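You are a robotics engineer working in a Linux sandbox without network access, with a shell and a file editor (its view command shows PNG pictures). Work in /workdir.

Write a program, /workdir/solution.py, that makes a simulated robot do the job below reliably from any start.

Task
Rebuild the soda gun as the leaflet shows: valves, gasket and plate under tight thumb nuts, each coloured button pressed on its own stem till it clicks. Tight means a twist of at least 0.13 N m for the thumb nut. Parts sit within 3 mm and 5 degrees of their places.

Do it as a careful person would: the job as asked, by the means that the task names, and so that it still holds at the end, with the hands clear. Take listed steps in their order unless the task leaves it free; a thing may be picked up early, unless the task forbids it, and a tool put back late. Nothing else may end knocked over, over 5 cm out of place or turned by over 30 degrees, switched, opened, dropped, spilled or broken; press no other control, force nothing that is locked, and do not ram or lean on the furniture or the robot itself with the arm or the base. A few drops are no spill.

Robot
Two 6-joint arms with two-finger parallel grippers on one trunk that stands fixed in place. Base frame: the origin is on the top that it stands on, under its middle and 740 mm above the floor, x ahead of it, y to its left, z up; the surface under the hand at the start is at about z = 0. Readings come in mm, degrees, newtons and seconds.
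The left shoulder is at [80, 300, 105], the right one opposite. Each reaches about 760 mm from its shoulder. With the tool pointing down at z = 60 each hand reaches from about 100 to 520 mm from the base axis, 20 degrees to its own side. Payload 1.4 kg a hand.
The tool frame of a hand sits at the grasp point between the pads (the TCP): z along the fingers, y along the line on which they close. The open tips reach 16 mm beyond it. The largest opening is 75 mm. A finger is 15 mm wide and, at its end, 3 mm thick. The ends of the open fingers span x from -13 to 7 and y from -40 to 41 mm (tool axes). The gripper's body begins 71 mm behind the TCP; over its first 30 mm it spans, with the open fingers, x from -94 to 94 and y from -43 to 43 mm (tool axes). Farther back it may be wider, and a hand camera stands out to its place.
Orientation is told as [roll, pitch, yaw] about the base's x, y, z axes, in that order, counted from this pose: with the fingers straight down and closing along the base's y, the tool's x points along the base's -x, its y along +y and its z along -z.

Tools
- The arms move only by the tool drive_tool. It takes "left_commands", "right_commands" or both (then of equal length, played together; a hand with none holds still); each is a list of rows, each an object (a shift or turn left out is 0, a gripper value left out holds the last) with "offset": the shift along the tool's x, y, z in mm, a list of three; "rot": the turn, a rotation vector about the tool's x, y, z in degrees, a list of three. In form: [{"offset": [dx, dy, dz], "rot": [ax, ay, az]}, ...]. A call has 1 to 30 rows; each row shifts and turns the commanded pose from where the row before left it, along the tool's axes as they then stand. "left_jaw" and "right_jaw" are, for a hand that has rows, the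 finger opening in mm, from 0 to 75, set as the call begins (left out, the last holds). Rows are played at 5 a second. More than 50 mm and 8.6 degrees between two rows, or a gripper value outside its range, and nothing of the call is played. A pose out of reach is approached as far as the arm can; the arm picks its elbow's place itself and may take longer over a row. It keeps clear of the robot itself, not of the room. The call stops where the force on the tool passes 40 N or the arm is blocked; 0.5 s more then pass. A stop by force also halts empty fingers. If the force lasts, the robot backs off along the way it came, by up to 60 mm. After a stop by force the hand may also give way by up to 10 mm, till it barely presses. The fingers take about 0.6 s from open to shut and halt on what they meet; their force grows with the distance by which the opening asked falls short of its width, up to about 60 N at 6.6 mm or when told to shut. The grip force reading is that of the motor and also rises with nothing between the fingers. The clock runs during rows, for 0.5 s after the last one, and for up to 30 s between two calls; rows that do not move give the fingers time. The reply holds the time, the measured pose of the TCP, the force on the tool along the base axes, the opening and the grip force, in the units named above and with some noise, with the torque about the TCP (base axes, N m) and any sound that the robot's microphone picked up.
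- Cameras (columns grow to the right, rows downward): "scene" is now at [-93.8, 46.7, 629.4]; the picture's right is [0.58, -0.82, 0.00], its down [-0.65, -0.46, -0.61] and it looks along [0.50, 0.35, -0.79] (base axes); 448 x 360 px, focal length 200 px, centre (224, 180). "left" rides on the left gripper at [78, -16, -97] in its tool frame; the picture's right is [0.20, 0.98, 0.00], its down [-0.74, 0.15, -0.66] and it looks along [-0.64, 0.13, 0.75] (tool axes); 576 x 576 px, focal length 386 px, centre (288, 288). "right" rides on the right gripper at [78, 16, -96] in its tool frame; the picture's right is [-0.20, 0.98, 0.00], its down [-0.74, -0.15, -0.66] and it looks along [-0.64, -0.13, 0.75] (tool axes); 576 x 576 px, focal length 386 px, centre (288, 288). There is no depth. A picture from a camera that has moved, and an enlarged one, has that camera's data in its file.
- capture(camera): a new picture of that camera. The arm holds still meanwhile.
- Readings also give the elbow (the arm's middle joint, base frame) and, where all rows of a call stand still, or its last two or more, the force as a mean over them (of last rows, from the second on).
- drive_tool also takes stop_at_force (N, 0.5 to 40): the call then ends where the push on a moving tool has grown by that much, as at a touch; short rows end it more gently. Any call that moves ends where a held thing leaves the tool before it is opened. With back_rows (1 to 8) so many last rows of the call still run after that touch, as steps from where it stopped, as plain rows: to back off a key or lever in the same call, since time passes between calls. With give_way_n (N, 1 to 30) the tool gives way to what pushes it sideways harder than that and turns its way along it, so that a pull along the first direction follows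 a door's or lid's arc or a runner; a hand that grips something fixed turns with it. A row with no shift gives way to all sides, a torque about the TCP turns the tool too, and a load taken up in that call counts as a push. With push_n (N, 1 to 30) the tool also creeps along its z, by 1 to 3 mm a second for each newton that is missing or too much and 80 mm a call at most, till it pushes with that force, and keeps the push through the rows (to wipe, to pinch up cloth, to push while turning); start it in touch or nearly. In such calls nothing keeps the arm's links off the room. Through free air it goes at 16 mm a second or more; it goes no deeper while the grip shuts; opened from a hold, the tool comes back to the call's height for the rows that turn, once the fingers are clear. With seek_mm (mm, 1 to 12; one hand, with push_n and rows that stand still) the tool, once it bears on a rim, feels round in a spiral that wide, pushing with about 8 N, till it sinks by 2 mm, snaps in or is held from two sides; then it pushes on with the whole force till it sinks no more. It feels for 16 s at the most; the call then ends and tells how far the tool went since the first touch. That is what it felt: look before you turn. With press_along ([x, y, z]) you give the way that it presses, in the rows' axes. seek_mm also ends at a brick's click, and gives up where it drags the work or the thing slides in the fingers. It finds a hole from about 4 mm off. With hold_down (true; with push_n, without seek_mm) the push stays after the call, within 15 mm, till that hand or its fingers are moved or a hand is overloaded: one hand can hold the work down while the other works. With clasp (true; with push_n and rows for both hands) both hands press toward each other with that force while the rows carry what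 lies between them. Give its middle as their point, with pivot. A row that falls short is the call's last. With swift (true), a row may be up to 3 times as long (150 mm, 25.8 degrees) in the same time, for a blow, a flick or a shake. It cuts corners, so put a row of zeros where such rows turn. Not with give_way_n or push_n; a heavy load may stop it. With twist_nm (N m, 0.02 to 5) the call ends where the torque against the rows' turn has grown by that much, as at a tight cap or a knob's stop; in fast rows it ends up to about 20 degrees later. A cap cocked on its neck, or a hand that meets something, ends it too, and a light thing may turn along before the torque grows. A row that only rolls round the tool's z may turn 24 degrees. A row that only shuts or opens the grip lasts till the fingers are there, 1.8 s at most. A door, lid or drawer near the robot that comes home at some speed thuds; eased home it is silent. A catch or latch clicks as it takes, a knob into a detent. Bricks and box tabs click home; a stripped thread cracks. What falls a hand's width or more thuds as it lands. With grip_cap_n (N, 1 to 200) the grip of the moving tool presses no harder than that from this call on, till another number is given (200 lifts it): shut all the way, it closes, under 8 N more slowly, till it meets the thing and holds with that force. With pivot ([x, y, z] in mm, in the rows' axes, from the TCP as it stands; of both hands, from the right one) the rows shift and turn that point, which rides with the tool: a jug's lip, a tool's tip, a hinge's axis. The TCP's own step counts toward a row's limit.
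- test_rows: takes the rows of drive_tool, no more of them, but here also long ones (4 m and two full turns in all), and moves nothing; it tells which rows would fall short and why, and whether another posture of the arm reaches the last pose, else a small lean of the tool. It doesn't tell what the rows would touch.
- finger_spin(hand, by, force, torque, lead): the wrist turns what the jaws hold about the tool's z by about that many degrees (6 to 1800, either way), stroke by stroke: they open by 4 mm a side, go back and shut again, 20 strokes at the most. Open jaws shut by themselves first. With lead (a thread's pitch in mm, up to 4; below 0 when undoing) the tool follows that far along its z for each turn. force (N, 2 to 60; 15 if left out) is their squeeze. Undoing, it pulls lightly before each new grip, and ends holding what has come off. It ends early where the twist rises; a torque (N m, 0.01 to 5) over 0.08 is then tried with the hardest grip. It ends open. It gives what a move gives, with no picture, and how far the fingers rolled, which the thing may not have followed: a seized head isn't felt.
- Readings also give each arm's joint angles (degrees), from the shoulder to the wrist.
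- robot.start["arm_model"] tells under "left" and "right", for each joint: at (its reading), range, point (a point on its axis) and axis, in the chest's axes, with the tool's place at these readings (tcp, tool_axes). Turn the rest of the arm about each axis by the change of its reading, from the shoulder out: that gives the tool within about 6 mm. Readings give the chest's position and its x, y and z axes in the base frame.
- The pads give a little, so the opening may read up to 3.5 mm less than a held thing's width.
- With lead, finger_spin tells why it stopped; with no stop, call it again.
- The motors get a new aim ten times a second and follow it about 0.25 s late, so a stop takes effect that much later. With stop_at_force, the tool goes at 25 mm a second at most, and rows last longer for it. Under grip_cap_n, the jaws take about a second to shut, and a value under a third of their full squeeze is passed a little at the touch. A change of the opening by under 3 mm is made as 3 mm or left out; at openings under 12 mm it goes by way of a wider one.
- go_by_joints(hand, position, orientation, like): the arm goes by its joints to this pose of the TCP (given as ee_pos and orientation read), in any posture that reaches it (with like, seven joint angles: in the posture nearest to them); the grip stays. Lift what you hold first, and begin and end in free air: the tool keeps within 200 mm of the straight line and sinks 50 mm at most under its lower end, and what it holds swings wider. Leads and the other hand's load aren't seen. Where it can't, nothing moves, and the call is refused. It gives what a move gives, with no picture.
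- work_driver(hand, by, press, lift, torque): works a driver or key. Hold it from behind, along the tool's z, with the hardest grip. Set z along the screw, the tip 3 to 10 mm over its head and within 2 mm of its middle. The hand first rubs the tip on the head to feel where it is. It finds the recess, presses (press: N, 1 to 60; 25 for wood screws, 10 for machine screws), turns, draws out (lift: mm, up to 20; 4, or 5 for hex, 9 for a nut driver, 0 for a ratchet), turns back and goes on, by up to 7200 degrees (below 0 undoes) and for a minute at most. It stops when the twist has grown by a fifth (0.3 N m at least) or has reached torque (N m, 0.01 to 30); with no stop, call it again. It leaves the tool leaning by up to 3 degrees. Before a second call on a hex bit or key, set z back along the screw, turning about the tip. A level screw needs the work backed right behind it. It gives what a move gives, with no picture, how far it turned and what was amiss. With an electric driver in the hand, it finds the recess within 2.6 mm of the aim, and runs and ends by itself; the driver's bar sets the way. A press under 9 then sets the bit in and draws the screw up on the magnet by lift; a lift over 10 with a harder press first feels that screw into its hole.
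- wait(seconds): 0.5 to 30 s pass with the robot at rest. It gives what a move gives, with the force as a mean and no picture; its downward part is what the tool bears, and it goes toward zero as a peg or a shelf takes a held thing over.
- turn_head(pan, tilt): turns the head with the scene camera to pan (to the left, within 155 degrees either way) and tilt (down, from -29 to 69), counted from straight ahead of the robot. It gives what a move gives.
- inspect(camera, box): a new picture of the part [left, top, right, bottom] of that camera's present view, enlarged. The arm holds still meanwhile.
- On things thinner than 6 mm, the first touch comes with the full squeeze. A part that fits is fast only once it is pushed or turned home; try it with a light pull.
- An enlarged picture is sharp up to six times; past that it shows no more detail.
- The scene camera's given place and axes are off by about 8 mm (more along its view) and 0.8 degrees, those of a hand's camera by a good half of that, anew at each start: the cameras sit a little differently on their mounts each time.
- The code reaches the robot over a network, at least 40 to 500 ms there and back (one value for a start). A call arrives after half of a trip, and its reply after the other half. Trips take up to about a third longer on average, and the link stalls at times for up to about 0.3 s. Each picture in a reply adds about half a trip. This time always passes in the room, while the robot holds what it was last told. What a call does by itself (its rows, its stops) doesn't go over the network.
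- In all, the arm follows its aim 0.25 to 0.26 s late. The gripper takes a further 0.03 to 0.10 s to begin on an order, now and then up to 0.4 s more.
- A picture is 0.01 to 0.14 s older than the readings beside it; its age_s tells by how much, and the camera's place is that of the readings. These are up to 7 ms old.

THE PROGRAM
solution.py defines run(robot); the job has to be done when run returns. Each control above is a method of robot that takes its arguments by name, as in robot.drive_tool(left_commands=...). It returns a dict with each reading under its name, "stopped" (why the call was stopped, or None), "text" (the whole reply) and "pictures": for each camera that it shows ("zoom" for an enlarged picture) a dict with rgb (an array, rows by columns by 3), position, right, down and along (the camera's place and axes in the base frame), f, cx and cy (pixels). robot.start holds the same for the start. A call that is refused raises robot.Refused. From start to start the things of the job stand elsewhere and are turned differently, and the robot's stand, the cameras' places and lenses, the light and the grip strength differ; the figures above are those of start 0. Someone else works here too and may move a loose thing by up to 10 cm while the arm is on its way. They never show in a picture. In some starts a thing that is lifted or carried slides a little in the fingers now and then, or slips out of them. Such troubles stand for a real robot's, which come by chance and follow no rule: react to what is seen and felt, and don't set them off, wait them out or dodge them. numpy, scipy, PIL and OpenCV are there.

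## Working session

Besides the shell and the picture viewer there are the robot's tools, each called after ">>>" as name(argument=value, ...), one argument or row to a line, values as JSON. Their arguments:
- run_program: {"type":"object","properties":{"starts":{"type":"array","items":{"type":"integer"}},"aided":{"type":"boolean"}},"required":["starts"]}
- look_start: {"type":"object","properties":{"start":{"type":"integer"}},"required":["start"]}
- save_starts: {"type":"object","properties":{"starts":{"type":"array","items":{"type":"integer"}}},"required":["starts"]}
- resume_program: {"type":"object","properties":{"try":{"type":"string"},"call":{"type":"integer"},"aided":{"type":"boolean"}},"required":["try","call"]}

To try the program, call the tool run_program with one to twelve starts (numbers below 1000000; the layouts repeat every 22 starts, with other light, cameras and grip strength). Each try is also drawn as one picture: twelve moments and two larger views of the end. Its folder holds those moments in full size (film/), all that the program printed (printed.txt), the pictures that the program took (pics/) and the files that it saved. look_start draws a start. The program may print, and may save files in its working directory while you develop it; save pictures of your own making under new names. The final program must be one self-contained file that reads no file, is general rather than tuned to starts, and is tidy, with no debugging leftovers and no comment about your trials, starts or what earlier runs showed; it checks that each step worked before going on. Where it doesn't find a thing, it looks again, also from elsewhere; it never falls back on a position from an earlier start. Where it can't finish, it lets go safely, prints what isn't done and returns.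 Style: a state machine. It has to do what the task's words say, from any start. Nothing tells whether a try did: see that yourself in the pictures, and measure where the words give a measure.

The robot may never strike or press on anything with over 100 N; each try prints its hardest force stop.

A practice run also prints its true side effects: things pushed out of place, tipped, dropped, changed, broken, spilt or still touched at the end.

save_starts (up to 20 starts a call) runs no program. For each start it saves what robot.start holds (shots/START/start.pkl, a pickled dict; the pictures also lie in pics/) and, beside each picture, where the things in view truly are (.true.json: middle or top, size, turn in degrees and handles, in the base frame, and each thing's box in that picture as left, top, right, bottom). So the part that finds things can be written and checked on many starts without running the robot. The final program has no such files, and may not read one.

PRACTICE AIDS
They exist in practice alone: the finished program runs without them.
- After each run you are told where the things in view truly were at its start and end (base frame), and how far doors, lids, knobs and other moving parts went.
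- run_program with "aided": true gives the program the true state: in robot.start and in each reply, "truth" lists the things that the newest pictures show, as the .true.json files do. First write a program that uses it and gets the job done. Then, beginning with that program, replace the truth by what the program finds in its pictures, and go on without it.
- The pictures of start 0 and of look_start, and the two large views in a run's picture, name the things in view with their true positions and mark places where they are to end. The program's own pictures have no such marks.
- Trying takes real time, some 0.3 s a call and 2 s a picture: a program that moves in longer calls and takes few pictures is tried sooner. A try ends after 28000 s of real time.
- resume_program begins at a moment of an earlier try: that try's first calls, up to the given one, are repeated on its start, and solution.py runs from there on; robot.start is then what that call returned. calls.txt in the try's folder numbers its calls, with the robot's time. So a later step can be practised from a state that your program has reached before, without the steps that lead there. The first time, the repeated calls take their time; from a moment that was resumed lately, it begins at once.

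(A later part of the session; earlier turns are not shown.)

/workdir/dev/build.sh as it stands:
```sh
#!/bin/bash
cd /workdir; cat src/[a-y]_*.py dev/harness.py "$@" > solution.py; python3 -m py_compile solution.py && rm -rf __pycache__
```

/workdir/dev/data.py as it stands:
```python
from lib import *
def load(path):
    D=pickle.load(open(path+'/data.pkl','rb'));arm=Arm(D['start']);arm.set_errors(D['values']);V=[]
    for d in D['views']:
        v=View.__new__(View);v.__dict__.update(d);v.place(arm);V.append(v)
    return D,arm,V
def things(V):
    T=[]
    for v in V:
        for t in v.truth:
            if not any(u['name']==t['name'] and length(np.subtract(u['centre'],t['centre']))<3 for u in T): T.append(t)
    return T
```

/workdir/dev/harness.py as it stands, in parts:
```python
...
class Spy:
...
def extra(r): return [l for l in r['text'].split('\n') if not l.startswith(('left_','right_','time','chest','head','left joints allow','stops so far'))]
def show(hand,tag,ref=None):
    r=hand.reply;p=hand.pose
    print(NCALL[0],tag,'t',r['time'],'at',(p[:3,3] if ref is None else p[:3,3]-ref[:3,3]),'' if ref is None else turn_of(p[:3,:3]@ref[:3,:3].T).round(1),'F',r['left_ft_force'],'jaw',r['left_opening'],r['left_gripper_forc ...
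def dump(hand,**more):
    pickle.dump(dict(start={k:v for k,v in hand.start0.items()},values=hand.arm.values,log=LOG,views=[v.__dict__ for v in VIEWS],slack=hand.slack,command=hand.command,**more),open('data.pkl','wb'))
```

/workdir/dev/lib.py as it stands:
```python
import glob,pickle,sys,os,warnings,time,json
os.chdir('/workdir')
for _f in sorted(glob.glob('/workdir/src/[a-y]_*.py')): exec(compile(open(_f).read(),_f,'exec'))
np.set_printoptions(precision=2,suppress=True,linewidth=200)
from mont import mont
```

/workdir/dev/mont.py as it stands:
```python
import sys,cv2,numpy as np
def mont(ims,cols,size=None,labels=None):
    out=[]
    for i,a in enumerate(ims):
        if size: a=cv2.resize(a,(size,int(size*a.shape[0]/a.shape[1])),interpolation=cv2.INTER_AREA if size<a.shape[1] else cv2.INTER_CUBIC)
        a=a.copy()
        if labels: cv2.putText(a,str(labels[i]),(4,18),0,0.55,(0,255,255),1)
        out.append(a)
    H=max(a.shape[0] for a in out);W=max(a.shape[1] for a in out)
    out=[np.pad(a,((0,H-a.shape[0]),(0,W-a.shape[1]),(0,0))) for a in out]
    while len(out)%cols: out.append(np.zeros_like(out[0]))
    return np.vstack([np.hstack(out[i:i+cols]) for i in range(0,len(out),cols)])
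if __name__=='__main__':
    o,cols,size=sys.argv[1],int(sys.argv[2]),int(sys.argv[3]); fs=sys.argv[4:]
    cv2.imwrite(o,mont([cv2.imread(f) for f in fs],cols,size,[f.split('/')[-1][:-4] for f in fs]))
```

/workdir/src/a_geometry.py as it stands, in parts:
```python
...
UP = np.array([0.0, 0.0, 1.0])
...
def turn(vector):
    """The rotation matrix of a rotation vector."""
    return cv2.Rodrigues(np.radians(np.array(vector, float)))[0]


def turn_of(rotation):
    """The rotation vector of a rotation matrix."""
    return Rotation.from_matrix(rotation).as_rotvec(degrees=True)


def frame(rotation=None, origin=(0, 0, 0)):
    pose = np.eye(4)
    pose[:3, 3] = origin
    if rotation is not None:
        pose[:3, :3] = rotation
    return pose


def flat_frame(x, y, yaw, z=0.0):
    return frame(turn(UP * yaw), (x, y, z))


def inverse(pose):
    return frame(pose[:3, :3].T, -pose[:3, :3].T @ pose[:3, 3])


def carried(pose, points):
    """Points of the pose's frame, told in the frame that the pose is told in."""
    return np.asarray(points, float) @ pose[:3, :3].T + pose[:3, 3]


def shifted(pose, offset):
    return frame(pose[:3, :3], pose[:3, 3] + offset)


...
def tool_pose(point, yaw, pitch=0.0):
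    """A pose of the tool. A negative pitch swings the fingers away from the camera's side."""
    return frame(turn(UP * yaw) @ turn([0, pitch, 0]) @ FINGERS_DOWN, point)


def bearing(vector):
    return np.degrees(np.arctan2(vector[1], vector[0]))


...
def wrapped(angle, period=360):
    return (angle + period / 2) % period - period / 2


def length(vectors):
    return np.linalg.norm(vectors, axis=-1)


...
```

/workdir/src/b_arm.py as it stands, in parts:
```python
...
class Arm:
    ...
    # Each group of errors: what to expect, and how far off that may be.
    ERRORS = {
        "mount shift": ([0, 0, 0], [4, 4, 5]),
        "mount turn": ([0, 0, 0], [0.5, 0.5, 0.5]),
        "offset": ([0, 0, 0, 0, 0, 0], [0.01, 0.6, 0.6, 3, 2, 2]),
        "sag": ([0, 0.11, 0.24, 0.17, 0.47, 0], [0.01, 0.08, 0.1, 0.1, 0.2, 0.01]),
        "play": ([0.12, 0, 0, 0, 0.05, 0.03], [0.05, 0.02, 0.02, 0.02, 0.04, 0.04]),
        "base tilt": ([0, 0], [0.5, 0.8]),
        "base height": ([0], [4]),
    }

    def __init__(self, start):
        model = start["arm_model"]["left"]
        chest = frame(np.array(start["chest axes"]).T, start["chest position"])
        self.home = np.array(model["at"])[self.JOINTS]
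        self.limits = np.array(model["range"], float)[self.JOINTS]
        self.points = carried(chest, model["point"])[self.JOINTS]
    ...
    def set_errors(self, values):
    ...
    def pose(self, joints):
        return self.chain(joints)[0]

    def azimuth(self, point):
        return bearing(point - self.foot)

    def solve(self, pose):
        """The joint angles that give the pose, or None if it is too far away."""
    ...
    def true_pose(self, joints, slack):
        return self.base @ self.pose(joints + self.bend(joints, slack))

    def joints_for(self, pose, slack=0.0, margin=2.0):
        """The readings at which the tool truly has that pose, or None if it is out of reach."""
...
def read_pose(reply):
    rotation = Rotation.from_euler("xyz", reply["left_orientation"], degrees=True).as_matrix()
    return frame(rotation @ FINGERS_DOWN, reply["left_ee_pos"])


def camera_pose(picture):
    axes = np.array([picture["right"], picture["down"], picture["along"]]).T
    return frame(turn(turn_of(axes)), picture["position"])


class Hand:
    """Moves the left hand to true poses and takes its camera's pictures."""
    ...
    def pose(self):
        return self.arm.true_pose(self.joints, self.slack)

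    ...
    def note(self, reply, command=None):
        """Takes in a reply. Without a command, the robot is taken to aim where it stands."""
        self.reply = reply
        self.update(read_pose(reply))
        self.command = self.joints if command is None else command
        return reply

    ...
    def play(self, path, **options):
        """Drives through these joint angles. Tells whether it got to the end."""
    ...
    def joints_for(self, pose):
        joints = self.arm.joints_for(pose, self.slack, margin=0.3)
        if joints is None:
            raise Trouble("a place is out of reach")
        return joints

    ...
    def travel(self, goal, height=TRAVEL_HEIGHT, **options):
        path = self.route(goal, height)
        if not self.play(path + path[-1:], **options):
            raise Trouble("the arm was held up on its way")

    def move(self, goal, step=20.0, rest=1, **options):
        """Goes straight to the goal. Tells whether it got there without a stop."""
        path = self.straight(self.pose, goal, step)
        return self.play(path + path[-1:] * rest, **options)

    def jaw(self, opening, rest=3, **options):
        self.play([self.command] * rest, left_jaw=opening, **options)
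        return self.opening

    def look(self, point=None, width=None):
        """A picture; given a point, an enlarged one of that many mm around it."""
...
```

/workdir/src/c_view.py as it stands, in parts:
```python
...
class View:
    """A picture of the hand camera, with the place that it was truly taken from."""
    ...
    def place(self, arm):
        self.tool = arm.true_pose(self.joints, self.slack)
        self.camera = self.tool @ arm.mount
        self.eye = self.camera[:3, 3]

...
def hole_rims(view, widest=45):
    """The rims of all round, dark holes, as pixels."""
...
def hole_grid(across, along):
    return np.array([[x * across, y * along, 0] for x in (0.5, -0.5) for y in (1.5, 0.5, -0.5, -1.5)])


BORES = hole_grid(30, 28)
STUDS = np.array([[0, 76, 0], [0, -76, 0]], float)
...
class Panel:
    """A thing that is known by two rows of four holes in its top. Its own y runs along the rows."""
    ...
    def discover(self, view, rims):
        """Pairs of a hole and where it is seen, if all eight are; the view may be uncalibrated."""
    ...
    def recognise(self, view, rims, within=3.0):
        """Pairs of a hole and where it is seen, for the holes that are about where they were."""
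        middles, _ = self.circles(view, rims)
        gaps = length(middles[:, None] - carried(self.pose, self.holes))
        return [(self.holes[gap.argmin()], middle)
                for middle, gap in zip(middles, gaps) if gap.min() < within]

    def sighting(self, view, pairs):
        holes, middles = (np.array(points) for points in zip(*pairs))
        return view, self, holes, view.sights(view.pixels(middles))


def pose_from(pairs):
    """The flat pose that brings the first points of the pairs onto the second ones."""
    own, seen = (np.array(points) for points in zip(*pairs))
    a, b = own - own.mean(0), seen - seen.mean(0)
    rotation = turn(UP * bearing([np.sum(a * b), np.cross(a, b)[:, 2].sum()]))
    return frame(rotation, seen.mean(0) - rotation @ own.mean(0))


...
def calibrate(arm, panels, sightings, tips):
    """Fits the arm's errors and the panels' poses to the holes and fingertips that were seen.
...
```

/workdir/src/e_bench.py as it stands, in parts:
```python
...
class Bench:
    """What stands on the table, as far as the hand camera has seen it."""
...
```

View /workdir/out/a.png

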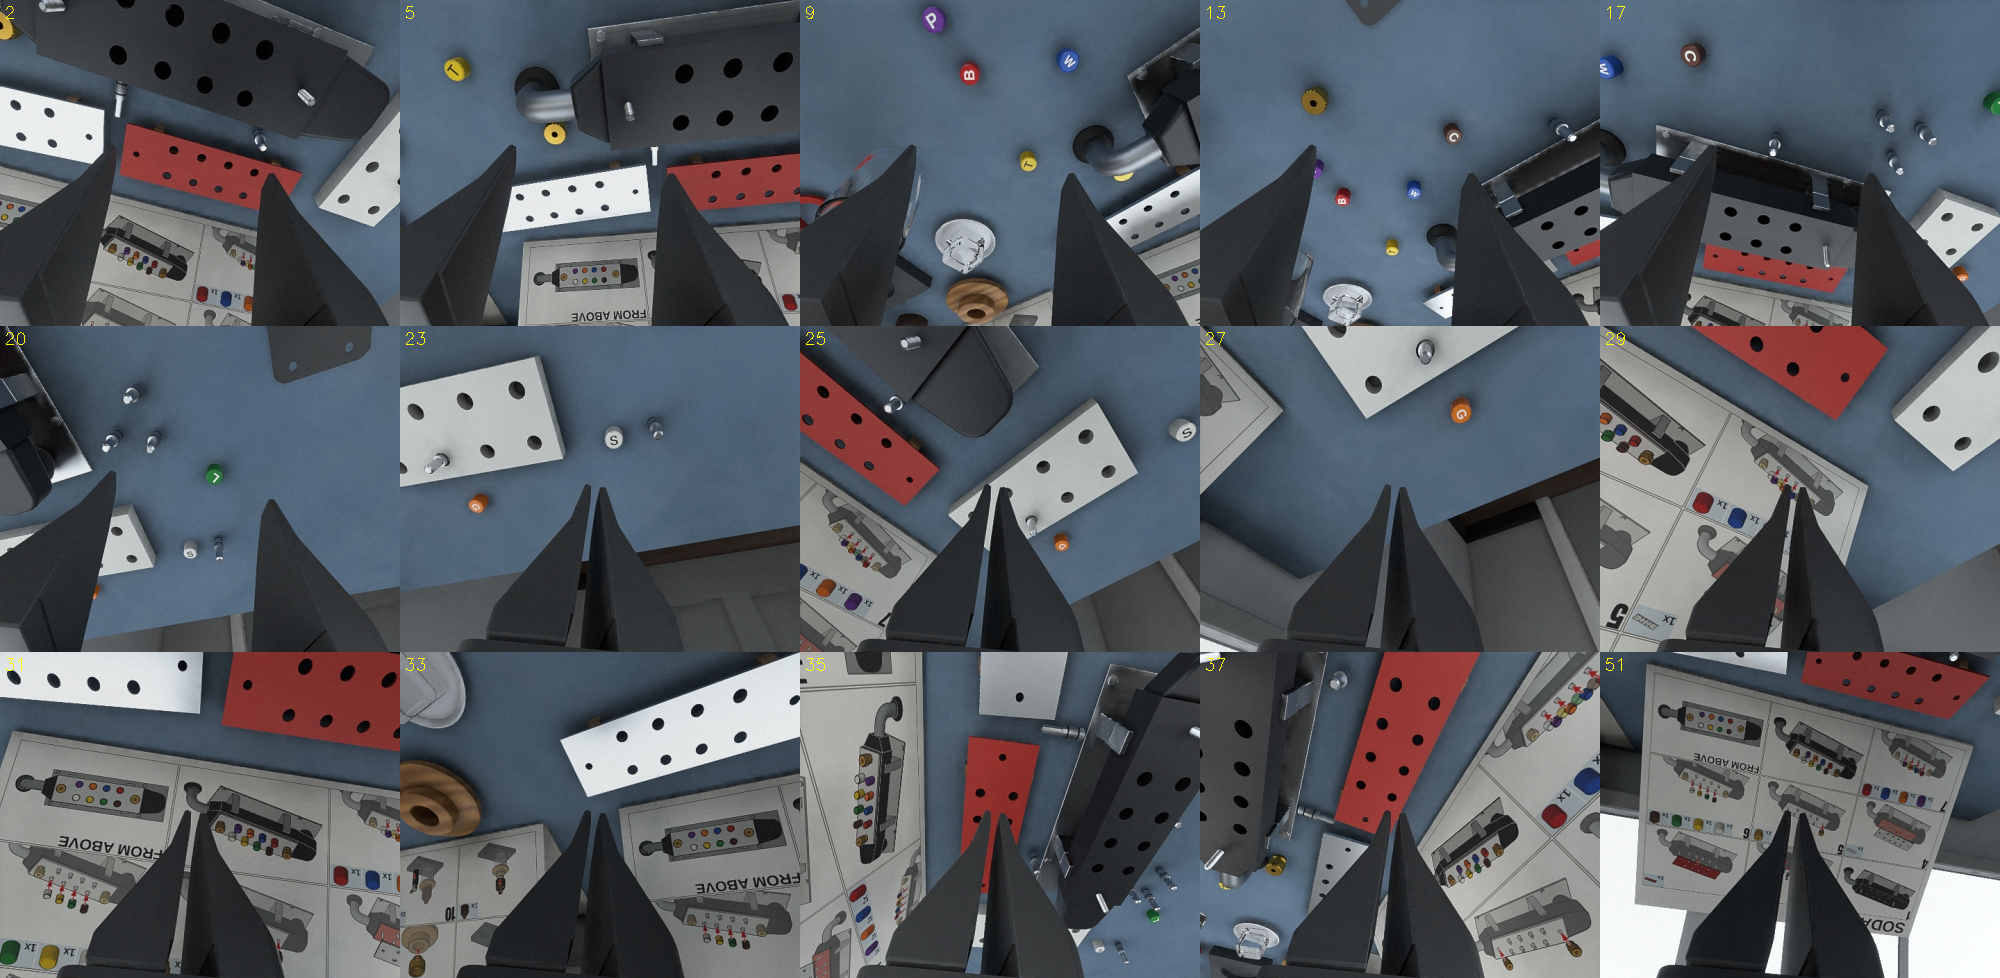

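```bash
cd /workdir && sed -i 's/"base height": (\[0\], \[4\])/"base height": ([0], [10])/' src/b_arm.py && cat > dev/t10.py <<'EOF'
from data import *
def panels():
    both=np.r_[BORES,STUDS]
    return [Panel('gun',BORES,5.3,0,66,.06),Panel('gasket',both,4,0,14.5,.15),Panel('plate',both,4,0,16,.15),Panel('holder',hole_grid(40,42),5.8,0,18,.15)]
def cal(arm,V,tips):
    P=panels();S=[];arm.set_errors(arm.expected)
    for v in V:
        v.place(arm)
        if not hasattr(v,'rims'): v.rims=hole_rims(v)
        for p in P:
            m=p.discover(v,v.rims)
            if m: p.pose=pose_from(m);S.append(p.sighting(v,m))
    P=[p for p in P if p.pose is not None];calibrate(arm,P,S,tips);S=[]
    for v in V:
        v.place(arm);S+=[p.sighting(v,m) for p in P for m in [p.recognise(v,v.rims)] if len(m)>=3]
    f=calibrate(arm,P,S,tips);return P,f
if __name__=='__main__':
  for st,old in ((0,'006'),(2,'007'),(4,'007'),(8,'007')):
    D,arm,V=load(f'runs/009_start{st}');V=[v for v in V if v.focal<400][:-1];tips=D['tips'][-1]+D['tips'][1]
    O=pickle.load(open(f'runs/{old}_start{st}/data.pkl','rb'));prev=arm.home;W=[]
    for _,_,r,li in O['pics']:
        c=r['pictures']['left'];q=arm.solve(camera_pose(c)@inverse(arm.given_mount));W.append(View(c,arm,q,np.clip((q-prev)/.12,-1,1),75));prev=q
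    Q=[arm.solve(tool_pose([x,y,30],yaw,pit)) for x,y,yaw,pit in((200,300,0,0),(150,230,50,0),(120,55,-76,0),(330,20,-45,0),(480,530,28,-15),(240,630,60,0),(415,300,0,0),(475,100,65,0))]+[arm.solve(tool_pose([360,280,100],0,0))]
    out=[]
    for X,t in((V+W,tips),(V,tips),(W,[])):
        P,f=cal(arm,X,t);g=flat_frame(*P[0].pose[:2,3],wrapped(bearing(P[0].pose[:3,0]),180));out.append([inverse(g)@arm.true_pose(q,0)@arm.mount@frame(None,[0,-30,135]) for q in Q]);print(st,arm.values[[0,1,2,3,4,5,7,8,9,10,11,13,14,15,16,24,25,26]],round(np.median(np.abs(f.fun))*1.48,2))
    print(np.array([np.r_[a[:3,3]-b[:3,3],turn_of(a[:3,:3]@b[:3,:3].T)[:2]] for a,b in zip(out[1],out[0])]).T)
EOF
OMP_NUM_THREADS=1 python3 dev/t10.py
```

```text
0 [ 1.69 -2.14 -8.79 -0.49 -0.42 -0.21  0.07 -0.57 -0.99  0.79  0.49  0.12  0.16  0.16  0.45  0.08 -0.66 -3.51] 0.4
0 [ 1.8  -2.17 -8.68 -0.5  -0.49 -0.22  0.04 -0.77 -0.5   0.81  0.53  0.12  0.08  0.28  0.35  0.07 -0.69 -5.77] 0.47
0 [ 1.71 -1.68 -8.61 -0.48 -0.4   0.    0.11 -0.68 -1.06  0.8   0.69  0.11  0.22  0.09  0.5   0.09 -0.64 -2.97] 0.37
[[ 0.82  0.48  0.34  0.31  0.5   0.76  0.7   0.1   0.33]
 [ 0.06 -0.03 -0.33 -0.19 -0.23  0.21 -0.12 -0.21 -0.06]
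 [-0.54 -0.43 -0.47 -0.1  -0.04 -0.34 -0.2   0.12 -0.2 ]
 [ 0.01  0.03 -0.06 -0.05  0.01  0.05  0.01  0.04  0.01]
 [-0.08 -0.02 -0.07 -0.1  -0.06 -0.04 -0.09 -0.01 -0.1 ]]
2 [-4.38  3.74  1.14 -0.19 -0.14  0.13  0.37 -0.93 -3.28  0.94  1.22  0.09  0.23  0.01  0.36 -0.12 -0.75 -2.35] 0.42
2 [-4.48  3.64  1.14 -0.19 -0.11  0.01  0.27 -1.01 -2.72  0.97  1.24  0.11  0.11  0.16  0.38 -0.13 -0.88 -5.1 ] 0.46
2 [-4.43  3.05  1.19 -0.19 -0.15 -0.14  0.34 -0.86 -3.45  0.93  0.91  0.08  0.27 -0.01  0.32 -0.11 -0.66 -1.39] 0.39
[[ 1.    0.61  0.38  0.1   1.03  1.63  0.8  -0.13  0.33]
 [ 0.38  0.58  0.48  0.19 -0.62  0.07 -0.18 -0.11  0.01]
 [-0.69 -0.73 -0.82 -0.25 -0.04 -0.57 -0.11  0.04 -0.12]
 [ 0.    0.01  0.1   0.09 -0.1  -0.11  0.    0.04  0.01]
 [-0.05 -0.08 -0.12 -0.06  0.   -0.06 -0.01 -0.   -0.04]]
4 [-0.1  -9.52 -5.77  0.77  0.36 -0.35  0.3  -0.56 -0.31  1.7  -1.92  0.11  0.2   0.13  0.39 -0.05 -0.91 -4.21] 0.43
4 [-0.12 -9.51 -5.24  0.74  0.25 -0.28  0.01 -0.81  0.34  1.7  -1.82  0.14  0.13  0.23  0.2  -0.04 -0.84 -6.7 ] 0.48
4 [ 0.36 -7.96 -5.89  0.77  0.34  0.34  0.5  -0.66 -0.35  1.7  -1.24  0.08  0.22  0.05  0.37 -0.04 -0.95 -4.  ] 0.39
[[ 1.15  0.78  0.55  0.47  0.79  1.09  0.9   0.18  0.42]
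 [-0.03  0.04 -0.29 -0.12 -0.31  0.07 -0.19  0.01 -0.12]
 [-0.66 -0.62 -0.19  0.07  0.1   0.14 -0.13  0.08 -0.14]
 [ 0.03  0.01 -0.14 -0.07  0.06  0.13  0.03  0.05  0.02]
 [-0.12 -0.03  0.01 -0.04 -0.01  0.03 -0.06  0.09 -0.08]]
8 [-3.2  -2.94 -0.79  0.11  0.16 -0.1   0.11 -0.46  1.27  0.57 -2.32  0.12  0.27  0.17  0.54  0.01 -0.79 -4.2 ] 0.39
8 [-3.16 -3.01 -0.6   0.08  0.1  -0.09 -0.18 -0.83  1.86  0.61 -2.21  0.17  0.25  0.26  0.42 -0.01 -0.77 -6.87] 0.44
8 [-3.09 -2.19 -0.77  0.12  0.16  0.21  0.2  -0.28  1.11  0.55 -2.02  0.1   0.24  0.14  0.52  0.03 -0.79 -3.42] 0.37
[[ 1.39  1.03  0.53  0.35  1.    1.44  1.03  0.19  0.54]
 [ 0.13  0.11 -0.25 -0.15 -0.53  0.13 -0.27 -0.27 -0.14]
 [-0.49 -0.51 -0.15 -0.02 -0.19 -0.12 -0.13 -0.11 -0.06]
 [ 0.06  0.01 -0.12 -0.01  0.04  0.09  0.06  0.07  0.06]
 [-0.17 -0.13 -0.08 -0.08  0.02  0.05 -0.06  0.07 -0.1 ]]
```

```bash
cd /workdir && cat >> dev/harness.py <<'EOF'
def restore(robot,path,ck='ck'):
    D=pickle.load(open('/workdir/runs/'+path+'/data.pkl','rb'))
    class S: start=D['start']
    hand=Hand(S); hand.robot=Spy(robot); hand.robot.start=D['start']; hand.start0=D['start']; hand.arm.set_errors(D['values'])
    c=D[ck]; NCALL[0]=c['call']; r=[l[3] for l in D['log'] if l[0]<=c['call'] and 'left_ee_pos' in l[3]][-1]
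    hand.note(r,c['command']); hand.slack=c['slack']
    b=Bench(hand)
    for p in b.panels: p.pose=D['panels'].get(p.name)
    return hand,b,D
def gunframe(b): return flat_frame(*b.gun.pose[:2,3],wrapped(bearing(b.gun.pose[:3,0]),180))
def world(b,p,gx=360): return carried(gunframe(b),np.subtract(p,[gx,280,0]))
EOF
cat > dev/x2.py <<'EOF'
def settle(hand,goal,tol=0.25,n=6,gain=1.0):
    for i in range(n):
        e=hand.joints_for(goal)-hand.joints
        print('   s',hand.pose[:3,3]-goal[:3,3],'e',e,'cmd-q',hand.command-hand.joints)
        if length((hand.pose-goal)[:2,3])<tol: break
        hand.play([hand.command+e*gain]*2)
def run(robot):
    hand,b,D=restore(robot,'009_start0'); G=gunframe(b)
    try:
        for k,xy in enumerate(((196,496),(240,532))):
            p=world(b,[*xy,0]); yaw=hand.arm.azimuth(p)
            grasp=tool_pose(p+UP*39,yaw)
            hand.travel(shifted(grasp,UP*25),left_jaw=25); show(hand,'look',grasp); hand.look(p+UP*18,50)
            hand.move(grasp,step=10); settle(hand,grasp,.5,3); show(hand,'grasp',grasp); hand.look(p+UP*18,50)
            hand.jaw(0,rest=6,grip_cap_n=40); show(hand,'shut',grasp); hand.look(p+UP*18,50)
            hold=inverse(hand.pose)@frame(None,hand.pose[:3,3]*[1,1,0])
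            bore=carried(G,BORES[k]+UP*66); goal=frame(None,bore)@inverse(hold@frame(turn(UP*0)))
            goal=tool_pose(bore+UP*hand.pose[2,3],0)
            hand.travel(shifted(goal,UP*3)); show(hand,'above',goal); settle(hand,shifted(goal,UP*3)); hand.look(bore+UP*10,50)
            if k==0:
                for z in (-3,-8,-14,-20):
                    ok=hand.move(shifted(goal,UP*z),step=2,stop_at_force=8); show(hand,'down',goal); hand.look(bore+UP*10,50)
                    if not ok: break
            if k==1 or not ok:
                hand.play([hand.command]*5,push_n=10,seek_mm=3); show(hand,'seek',goal); hand.look(bore+UP*10,50)
            hand.play([hand.command]*10,push_n=12); show(hand,'push',goal); hand.look(bore+UP*10,50)
            hand.jaw(16); show(hand,'open',goal)
            hand.move(shifted(goal,UP*10)); show(hand,'up',goal); hand.look(bore+UP*10,50)
    finally:
        dump(hand,panels={p.name:p.pose for p in b.panels})
EOF
dev/build.sh dev/x2.py
```

```text
(no output)
```

>>> resume_program(
  try="009_start0",
  call=44,
  aided=true,
)

```text
start 0: the program crashed; ended at 130 s after 29 calls; force stops 1, the hardest at 40 N; side effects: gun valve7 is still touched; picture: runs/010_start0/film.png
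truly, at the start (base frame, mm): valve spool middle [417.0, 306.0, 19.0], turned 62.0 degrees; valve spool middle [502.0, 554.0, 19.0], turned 111.0 degrees; valve spool middle [485.0, 513.0, 19.0], turned -64.0 degrees; gun gasket middle [475.0, 329.0, 13.0], turned -89.0 degrees; button plate middle [458.0, 100.0, 14.0], turned -87.0 degrees; thumb nut middle [218.0, 182.0, 10.0], turned 172.0 degrees; bar torch middle [398.0, -389.0, 54.0], turned -30.0 degrees; snuffer lid middle [475.0, -245.0, 35.0], turned -90.0 degrees; serving slate middle [360.0, -225.0, 9.0], turned -90.0 degrees; gasket rest middle [475.0, 329.0, 6.0], turned -89.0 degrees; brass chimney middle [255.0, -255.0, 14.0], turned -90.0 degrees; valve holder middle [370.0, 495.0, 9.0], turned -90.0 degrees; rim seal middle [255.0, -155.0, 6.0], turned -90.0 degrees; soda gun leaflet middle [632.0, 274.0, 133.0], turned -90.0 degrees; smoke top middle [475.0, -105.0, 18.0], turned -90.0 degrees; plate rest middle [458.0, 100.0, 6.0], turned -87.0 degrees
truly, at the end (base frame, mm): valve spool middle [375.0, 322.0, 65.0], turned 147.0 degrees; valve spool middle [417.0, 306.0, 19.0], turned 62.0 degrees; valve spool middle [166.0, 494.0, 19.0], turned -31.0 degrees; valve spool middle [412.0, 589.0, 19.0], turned -168.0 degrees; valve spool middle [502.0, 554.0, 19.0], turned 111.0 degrees; valve spool middle [485.0, 513.0, 19.0], turned -64.0 degrees; valve spool middle [380.0, 315.0, 85.0], turned 53.0 degrees; gun gasket middle [475.0, 329.0, 13.0], turned -89.0 degrees; button plate middle [458.0, 100.0, 14.0], turned -87.0 degrees; thumb nut middle [233.0, 289.0, 10.0], turned 61.0 degrees; thumb nut middle [218.0, 182.0, 10.0], turned 172.0 degrees; yellow button middle [295.0, 259.0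, 7.0], turned 81.0 degrees; white button middle [271.0, 359.0, 7.0], turned -64.0 degrees; orange button middle [471.0, 570.0, 7.0], turned -172.0 degrees; purple button middle [271.0, 214.0, 7.0], turned 10.0 degrees; bar torch middle [398.0, -389.0, 54.0], turned -30.0 degrees
[-0.29  0.22  0.07 -0.1  -0.3  -0.15]
47 grasp t 74.8 at [ 0.38 -0.05  1.21] [ 0.4  0.2 -0.1] F [0.3, 0.2, -0.5] jaw 25.1 0.1 
49 shut t 78.1 at [-0.03 -0.23  0.49] [ 0.2  0.1 -0.1] F [-0.5, 0.3, 0.6] jaw 5.8 36.6 
51 above t 82.6 at [-0.83  0.77  2.21] [-0.   0.2  0.4] F [3.2, 0.1, 1.6] jaw 5.8 36.7 
   s [-0.83  0.77 -0.79] e [ 0.17  0.01 -0.23  0.05 -0.01 -0.19] cmd-q [-0.06  0.01 -0.2   0.05  0.02 -0.19]
   s [-1.08  0.76 -0.78] e [ 0.17  0.08 -0.31  0.08 -0.01 -0.19] cmd-q [ 0.12  0.09 -0.52  0.13  0.02 -0.38]
   s [-0.14 -0.05 -0.09] e [-0.05  0.06 -0.09  0.06 -0.01  0.29] cmd-q [ 0.06  0.15 -0.61  0.19  0.01 -0.09]
55 down t 87.1 at [-0.77 -0.16 -1.19] [ 0.   0.1 -0.3] F [0.5, 0.4, 0.9] jaw 5.8 36.7 ["stopped in row 4 (left hand): the force on the tool changed by as much as was asked; the commanded pose now lies on the row's line, as far along as the tool got"]
57 seek t 106.2 at [ -0.93   0.03 -20.68] [ 0.2 -0.8 -0.1] F [-1.0, -0.3, 9.6] jaw 5.8 37.2 ['the left tool went since the first touch: [-0.5, -0.1, -0.1]']
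59 push t 109.4 at [ -0.95   0.26 -20.87] [ 0.3 -0.8 -0.1] F [1.8, 0.6, 13.1] jaw 5.8 37.0 
61 open t 111.5 at [  0.66   0.15 -26.17] [ 0.2 -0.9 -0.1] F [-0.2, -0.2, 9.8] jaw 15.9 0.0 
62 up t 112.8 at [  3.31  -0.26 -14.25] [-0.2  0.6 -0.1] F [-2.6, -0.5, -1.1] jaw 15.9 0.0 
64 look t 116.9 at [5.37 1.06 2.04] [-0.3  0.5 -0.2] F [1.5, 1.2, 0.9] jaw 24.8 0.0 
   s [  4.03   0.44 -22.46] e [-0.59 -2.83 -1.68  3.77 -0.25 -0.45] cmd-q [-0.59 -2.85 -1.68  3.77 -0.24 -0.45]
   s [-1.38 -1.43 -4.92] e [-0.07 -0.55 -0.57  0.42 -0.21  0.02] cmd-q [-0.66 -3.38 -2.22  4.19 -0.4  -0.38]
   s [-1.16  0.17  0.96] e [ 0.16  0.18 -0.01 -0.17 -0.07 -0.03] cmd-q [-0.5  -3.2  -2.23  4.02 -0.41 -0.43]
69 grasp t 122.2 at [-1.14  0.16  0.87] [0.  0.1 0.2] F [-1.0, -0.8, -1.0] jaw 24.8 0.1 
71 shut t 125.5 at [-1.13  0.11  1.49] [ 0.1 -0.   0.2] F [0.6, -0.2, 0.9] jaw 5.8 39.4 
Traceback (most recent call last):
  File "solution.py", line 691, in run
    hand.travel(shifted(goal,UP*3)); show(hand,'above',goal); settle(hand,shifted(goal,UP*3)); hand.look(bore+UP*10,50)
    ~~~~~~~~~~~^^^^^^^^^^^^^^^^^^^^
  File "solution.py", line 299, in travel
    raise Trouble("the arm was held up on its way")
<run_path>.Trouble: the arm was held up on its way
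```

```bash
cd /workdir && python3 dev/mont.py out/a.png 4 480 $(ls runs/010_start0/pics/*zoom.png | tail -11 | head -8); cat runs/010_start0/printed.txt | head -5
```

```text
45 look t 72.8 at [ 0.47 -0.33 26.26] [ 0.4  0.2 -0.1] F [0.4, 0.2, 0.7] jaw 25.1 0.0 
   s [ 0.38 -0.05  1.21] e [-0.29  0.23  0.07 -0.1  -0.34 -0.15] cmd-q [-0.29  0.22  0.07 -0.1  -0.3  -0.15]
47 grasp t 74.8 at [ 0.38 -0.05  1.21] [ 0.4  0.2 -0.1] F [0.3, 0.2, -0.5] jaw 25.1 0.1 
49 shut t 78.1 at [-0.03 -0.23  0.49] [ 0.2  0.1 -0.1] F [-0.5, 0.3, 0.6] jaw 5.8 36.6 
51 above t 82.6 at [-0.83  0.77  2.21] [-0.   0.2  0.4] F [3.2, 0.1, 1.6] jaw 5.8 36.7 
```

View /workdir/out/a.png

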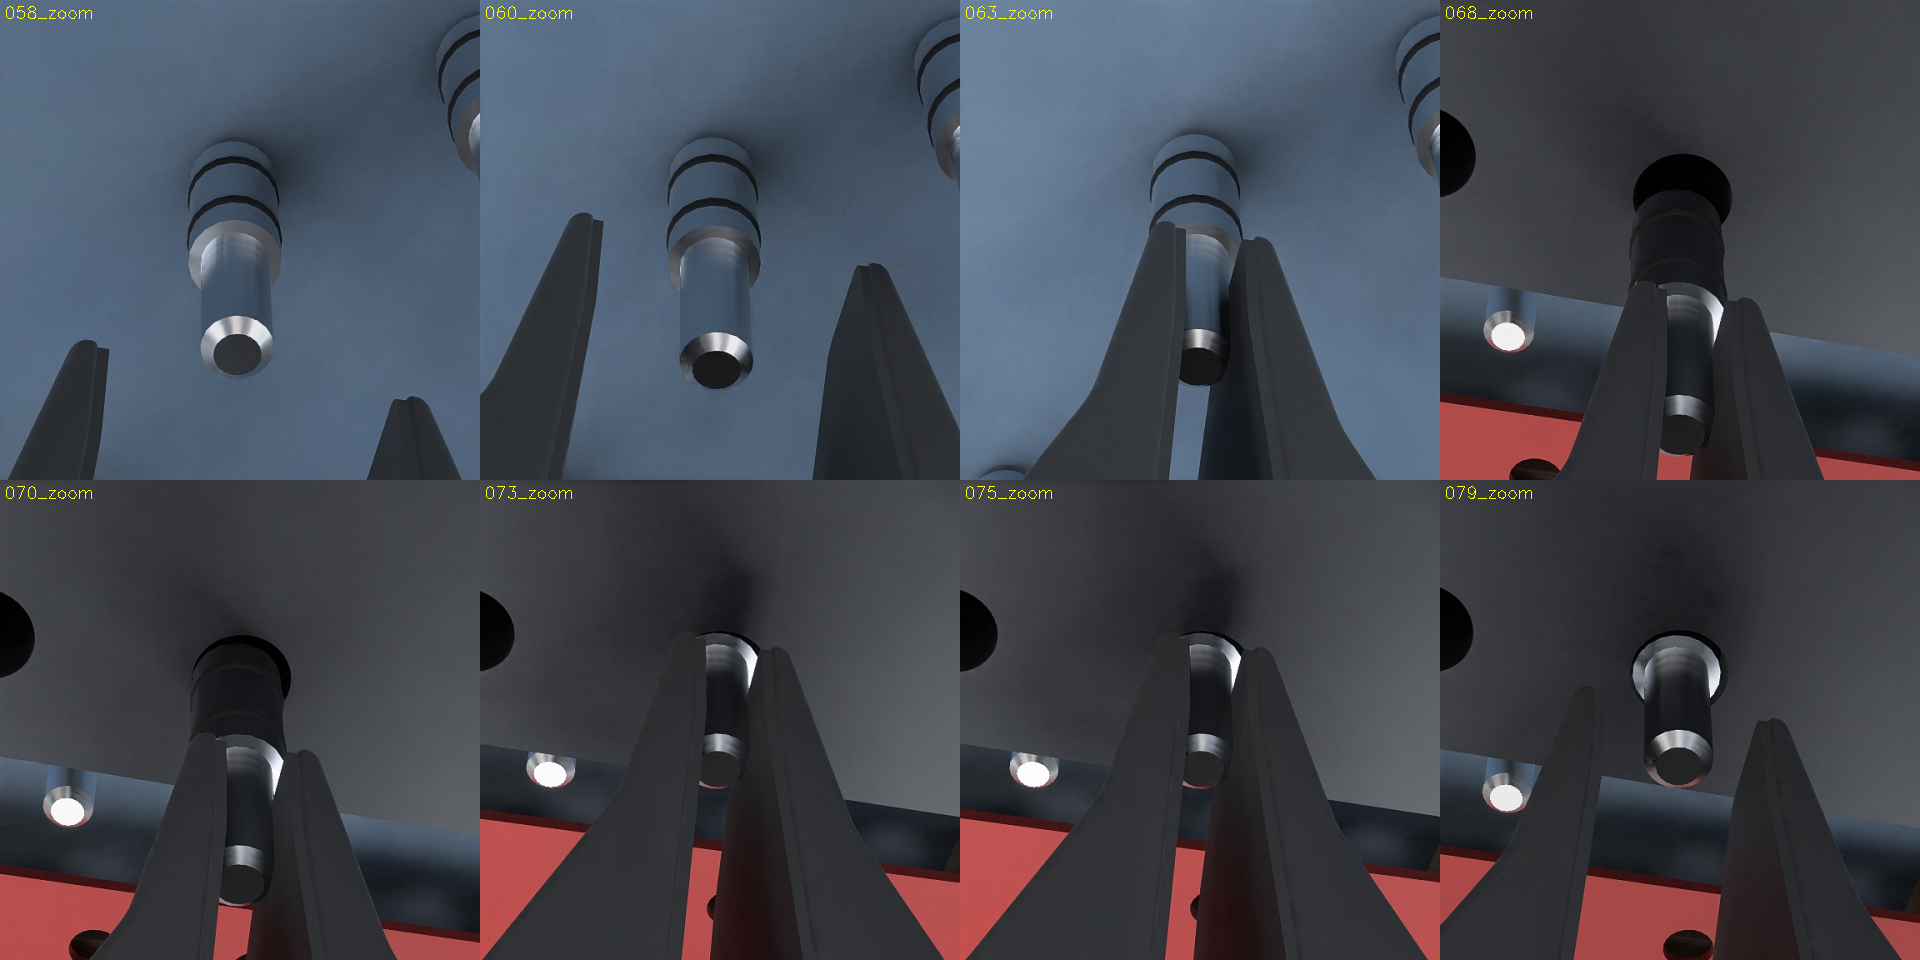

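```bash
cd /workdir && cat > dev/x3.py <<'EOF'
def run(robot):
    hand,b,D=restore(robot,'009_start0'); G=gunframe(b)
    def cmd(): return hand.arm.true_pose(hand.command,hand.slack)
    try:
        goal=tool_pose(carried(G,[0,0,66+16]),0)
        hand.travel(shifted(goal,UP*15),left_jaw=4)
        for ax in range(3):
            o=[]
            base=hand.arm.pose(hand.command);p0=read_pose(hand.reply)[:3,3]
            for d in (0.5,1,1.5,2,2.5,3,2.5,2,1.5,1,.5,0,-.5,-1,0):
                hand.play([hand.arm.solve(shifted(base,np.eye(3)[ax]*d))]*2); o.append(read_pose(hand.reply)[:3,3]-base[:3,3])
            print(ax,'\n',np.array(o).T.round(1))
        for z in (4,2,0,-2,-4,-8,-14,-20,-14,-8,-4,0,4,8):
            hand.play([hand.joints_for(shifted(goal,UP*z))]*4); print(z,(hand.pose-goal)[:3,3],hand.reply['left_mean force'],extra(hand.reply))
        for f in (2,4,8):
            hand.move(shifted(goal,UP*6),rest=2)
            hand.move(shifted(goal,-UP*10),step=1.5,rest=0,stop_at_force=f); print('stop',f,(hand.pose-goal)[:3,3],hand.reply['left_ft_force'],hand.reply['stopped'])
        hand.move(shifted(goal,UP*6),rest=2); print((hand.pose-goal)[:3,3])
        for f in (5,12):
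            hand.move(shifted(goal,UP*1),rest=2)
            hand.play([hand.command]*10,push_n=f); print('push',f,(hand.pose-goal)[:3,3],hand.reply['left_ft_force'],hand.reply['time'],extra(hand.reply))
            hand.note(hand.robot.wait(seconds=2)); print('wait',(hand.pose-goal)[:3,3],hand.reply['left_ft_force'])
            hand.play([hand.joints_for(shifted(hand.pose,UP*40))]*4); print('up40',(hand.pose-goal)[:3,3]); hand.command=hand.joints
        hand.move(shifted(goal,UP*1),rest=2)
        hand.play([hand.command]*10,push_n=12); hand.play([hand.command]*10,push_n=1); print('push12,1',(hand.pose-goal)[:3,3],hand.reply['left_ft_force'],hand.reply['time'])
        hand.play([hand.joints_for(shifted(hand.pose,UP*40))]*4); print('up40',(hand.pose-goal)[:3,3]); hand.command=hand.joints
    finally:
        dump(hand,panels={p.name:p.pose for p in b.panels})
EOF
dev/build.sh dev/x3.py
```

```text
(no output)
```

>>> resume_program(
  try="009_start0",
  call=44,
)

```text
start 0: the program ran to its end; ended at 187 s after 79 calls; force stops 0; side effects: none; picture: runs/011_start0/film.png
truly, at the start (base frame, mm): valve spool middle [417.0, 306.0, 19.0], turned 62.0 degrees; valve spool middle [502.0, 554.0, 19.0], turned 111.0 degrees; valve spool middle [485.0, 513.0, 19.0], turned -64.0 degrees; gun gasket middle [475.0, 329.0, 13.0], turned -89.0 degrees; button plate middle [458.0, 100.0, 14.0], turned -87.0 degrees; thumb nut middle [218.0, 182.0, 10.0], turned 172.0 degrees; bar torch middle [398.0, -389.0, 54.0], turned -30.0 degrees; snuffer lid middle [475.0, -245.0, 35.0], turned -90.0 degrees; serving slate middle [360.0, -225.0, 9.0], turned -90.0 degrees; gasket rest middle [475.0, 329.0, 6.0], turned -89.0 degrees; brass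 chimney middle [255.0, -255.0, 14.0], turned -90.0 degrees; valve holder middle [370.0, 495.0, 9.0], turned -90.0 degrees; rim seal middle [255.0, -155.0, 6.0], turned -90.0 degrees; soda gun leaflet middle [632.0, 274.0, 133.0], turned -90.0 degrees; smoke top middle [475.0, -105.0, 18.0], turned -90.0 degrees; plate rest middle [458.0, 100.0, 6.0], turned -87.0 degrees
truly, at the end (base frame, mm): valve spool middle [196.0, 496.0, 19.0], turned -164.0 degrees; valve spool middle [417.0, 306.0, 19.0], turned 62.0 degrees; valve spool middle [166.0, 494.0, 19.0], turned -31.0 degrees; valve spool middle [412.0, 589.0, 19.0], turned -168.0 degrees; valve spool middle [502.0, 554.0, 19.0], turned 111.0 degrees; valve spool middle [485.0, 513.0, 19.0], turned -64.0 degrees; gun gasket middle [475.0, 329.0, 13.0], turned -89.0 degrees; button plate middle [458.0, 100.0, 14.0], turned -87.0 degrees; thumb nut middle [233.0, 289.0, 10.0], turned 61.0 degrees; thumb nut middle [218.0, 182.0, 10.0], turned 172.0 degrees; yellow button middle [295.0, 259.0, 7.0], turned 81.0 degrees; white button middle [271.0, 359.0, 7.0], turned -64.0 degrees; orange button middle [471.0, 570.0, 7.0], turned -172.0 degrees; purple button middle [271.0, 214.0, 7.0], turned 10.0 degrees; bar torch middle [398.0, -389.0, 54.0], turned -30.0 degrees; snuffer lid middle [475.0, -245.0, 35.0], turned -90.0 degrees
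0 
 [[ 0.3  0.1  0.2  1.   1.1  2.   2.1  2.3  2.2  1.4  1.3  0.5  0.1  0.1  0.4]
 [ 0.7  1.1  0.9  0.8  0.8  1.   0.9  0.8  0.7  0.6  0.8  0.7  0.7  0.6  0.5]
 [ 0.8 -0.  -0.4 -1.1 -1.  -0.7 -0.7 -0.9 -0.9 -1.3 -1.5 -1.5 -1.4 -1.4 -1.6]]
1 
 [[ 0.   0.3  0.2  0.2  0.2  0.2  0.2  0.2  0.2  0.3  0.2  0.2  0.2  0.2  0.2]
 [ 1.2  1.5  1.7  1.7  2.1  2.1  2.1  2.1  1.7  1.7  1.2  1.2  0.5  0.5  0.7]
 [-1.7 -1.9 -1.9 -1.9 -2.  -2.  -2.  -2.  -2.  -2.  -1.8 -1.8 -1.8 -1.8 -1.8]]
2 
 [[ 0.2 -0.3 -0.1  0.   0.3 -0.1 -0.1  0.   0.   0.3  0.2  0.1  0.2  0.2  0.1]
 [ 0.7  1.9  0.9  0.9  0.6  0.5  0.5  0.6  0.2  0.6  0.6  0.5  0.4  0.4  0.4]
 [-1.8 -1.4 -1.2 -1.2  0.2  0.3  0.3  0.3  0.5 -0.  -0.  -0.8 -1.3 -1.3 -1.3]]
4 [0.96 0.39 5.41] [0.25, 0.38, 0.91] []
2 [0.49 0.49 3.41] [-0.11, -0.07, 0.49] []
0 [-0.06  0.53  0.71] [0.72, -0.21, 0.82] []
-2 [-0.83  0.51 -1.22] [1.14, 0.01, 0.66] []
-4 [ 0.38  0.32 -1.96] [0.23, 0.39, 1.91] []
-8 [ 0.37  0.35 -2.17] [2.53, 0.03, 5.55] []
-14 [ 0.25  0.45 -2.28] [2.45, -0.12, 8.06] []
-20 [ 0.25  0.46 -2.48] [2.91, 0.07, 12.74] []
-14 [ 0.22  0.46 -2.3 ] [0.16, 0.19, 6.25] []
-8 [ 0.04  0.47 -2.14] [-2.33, 0.21, 1.48] []
-4 [-0.7   0.45 -1.98] [-1.28, -0.04, 1.05] []
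0 [-1.21  0.41 -0.1 ] [-1.82, 0.47, -0.98] []
4 [-0.87  0.39  3.69] [-2.43, 0.09, -1.21] []
8 [-0.44  0.35  7.79] [-1.9, 0.08, -0.87] []
stop 2 [0.49 0.38 6.85] [0.3, -0.2, -0.6] stopped in row 3 (left hand): the force on the tool changed by as much as was asked; the commanded pose now lies on the row's line, as far along as the tool got
stop 4 [-0.87 -0.22  6.77] [0.0, -0.4, 0.5] stopped in row 3 (left hand): the force on the tool changed by as much as was asked; the commanded pose now lies on the row's line, as far along as the tool got
stop 8 [-0.98 -0.34 -1.63] [-3.0, 0.5, 0.4] stopped in row 12 (left hand): the force on the tool changed by as much as was asked; the commanded pose now lies on the row's line, as far along as the tool got
[ 0.55 -0.92  5.43]
push 5 [ 0.92  0.15 -2.28] [1.5, -0.9, 5.9] 165.1 []
wait [ 0.92  0.15 -2.28] [1.5, 0.0, 6.2]
up40 [-0.63  0.65 27.85]
push 12 [ 1.17  0.82 -2.36] [0.0, -0.4, 9.7] 173.9 []
wait [ 1.17  0.82 -2.36] [0.4, 0.3, 10.3]
up40 [-0.11  0.82 23.67]
push12,1 [ 1.52  0.78 -2.12] [-1.3, -0.3, 5.1] 185.5
up40 [ 0.6   0.68 29.08]
```

```bash
cd /workdir && cat runs/011_start0/printed.txt | head -32
```

```text
0 
 [[ 0.3  0.1  0.2  1.   1.1  2.   2.1  2.3  2.2  1.4  1.3  0.5  0.1  0.1  0.4]
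 [ 0.7  1.1  0.9  0.8  0.8  1.   0.9  0.8  0.7  0.6  0.8  0.7  0.7  0.6  0.5]
 [ 0.8 -0.  -0.4 -1.1 -1.  -0.7 -0.7 -0.9 -0.9 -1.3 -1.5 -1.5 -1.4 -1.4 -1.6]]
1 
 [[ 0.   0.3  0.2  0.2  0.2  0.2  0.2  0.2  0.2  0.3  0.2  0.2  0.2  0.2  0.2]
 [ 1.2  1.5  1.7  1.7  2.1  2.1  2.1  2.1  1.7  1.7  1.2  1.2  0.5  0.5  0.7]
 [-1.7 -1.9 -1.9 -1.9 -2.  -2.  -2.  -2.  -2.  -2.  -1.8 -1.8 -1.8 -1.8 -1.8]]
2 
 [[ 0.2 -0.3 -0.1  0.   0.3 -0.1 -0.1  0.   0.   0.3  0.2  0.1  0.2  0.2  0.1]
 [ 0.7  1.9  0.9  0.9  0.6  0.5  0.5  0.6  0.2  0.6  0.6  0.5  0.4  0.4  0.4]
 [-1.8 -1.4 -1.2 -1.2  0.2  0.3  0.3  0.3  0.5 -0.  -0.  -0.8 -1.3 -1.3 -1.3]]
4 [0.96 0.39 5.41] [0.25, 0.38, 0.91] []
2 [0.49 0.49 3.41] [-0.11, -0.07, 0.49] []
0 [-0.06  0.53  0.71] [0.72, -0.21, 0.82] []
-2 [-0.83  0.51 -1.22] [1.14, 0.01, 0.66] []
-4 [ 0.38  0.32 -1.96] [0.23, 0.39, 1.91] []
-8 [ 0.37  0.35 -2.17] [2.53, 0.03, 5.55] []
-14 [ 0.25  0.45 -2.28] [2.45, -0.12, 8.06] []
-20 [ 0.25  0.46 -2.48] [2.91, 0.07, 12.74] []
-14 [ 0.22  0.46 -2.3 ] [0.16, 0.19, 6.25] []
-8 [ 0.04  0.47 -2.14] [-2.33, 0.21, 1.48] []
-4 [-0.7   0.45 -1.98] [-1.28, -0.04, 1.05] []
0 [-1.21  0.41 -0.1 ] [-1.82, 0.47, -0.98] []
4 [-0.87  0.39  3.69] [-2.43, 0.09, -1.21] []
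8 [-0.44  0.35  7.79] [-1.9, 0.08, -0.87] []
stop 2 [0.49 0.38 6.85] [0.3, -0.2, -0.6] stopped in row 3 (left hand): the force on the tool changed by as much as was asked; the commanded pose now lies on the row's line, as far along as the tool got
stop 4 [-0.87 -0.22  6.77] [0.0, -0.4, 0.5] stopped in row 3 (left hand): the force on the tool changed by as much as was asked; the commanded pose now lies on the row's line, as far along as the tool got
stop 8 [-0.98 -0.34 -1.63] [-3.0, 0.5, 0.4] stopped in row 12 (left hand): the force on the tool changed by as much as was asked; the commanded pose now lies on the row's line, as far along as the tool got
[ 0.55 -0.92  5.43]
push 5 [ 0.92  0.15 -2.28] [1.5, -0.9, 5.9] 165.1 []
wait [ 0.92  0.15 -2.28] [1.5, 0.0, 6.2]
```

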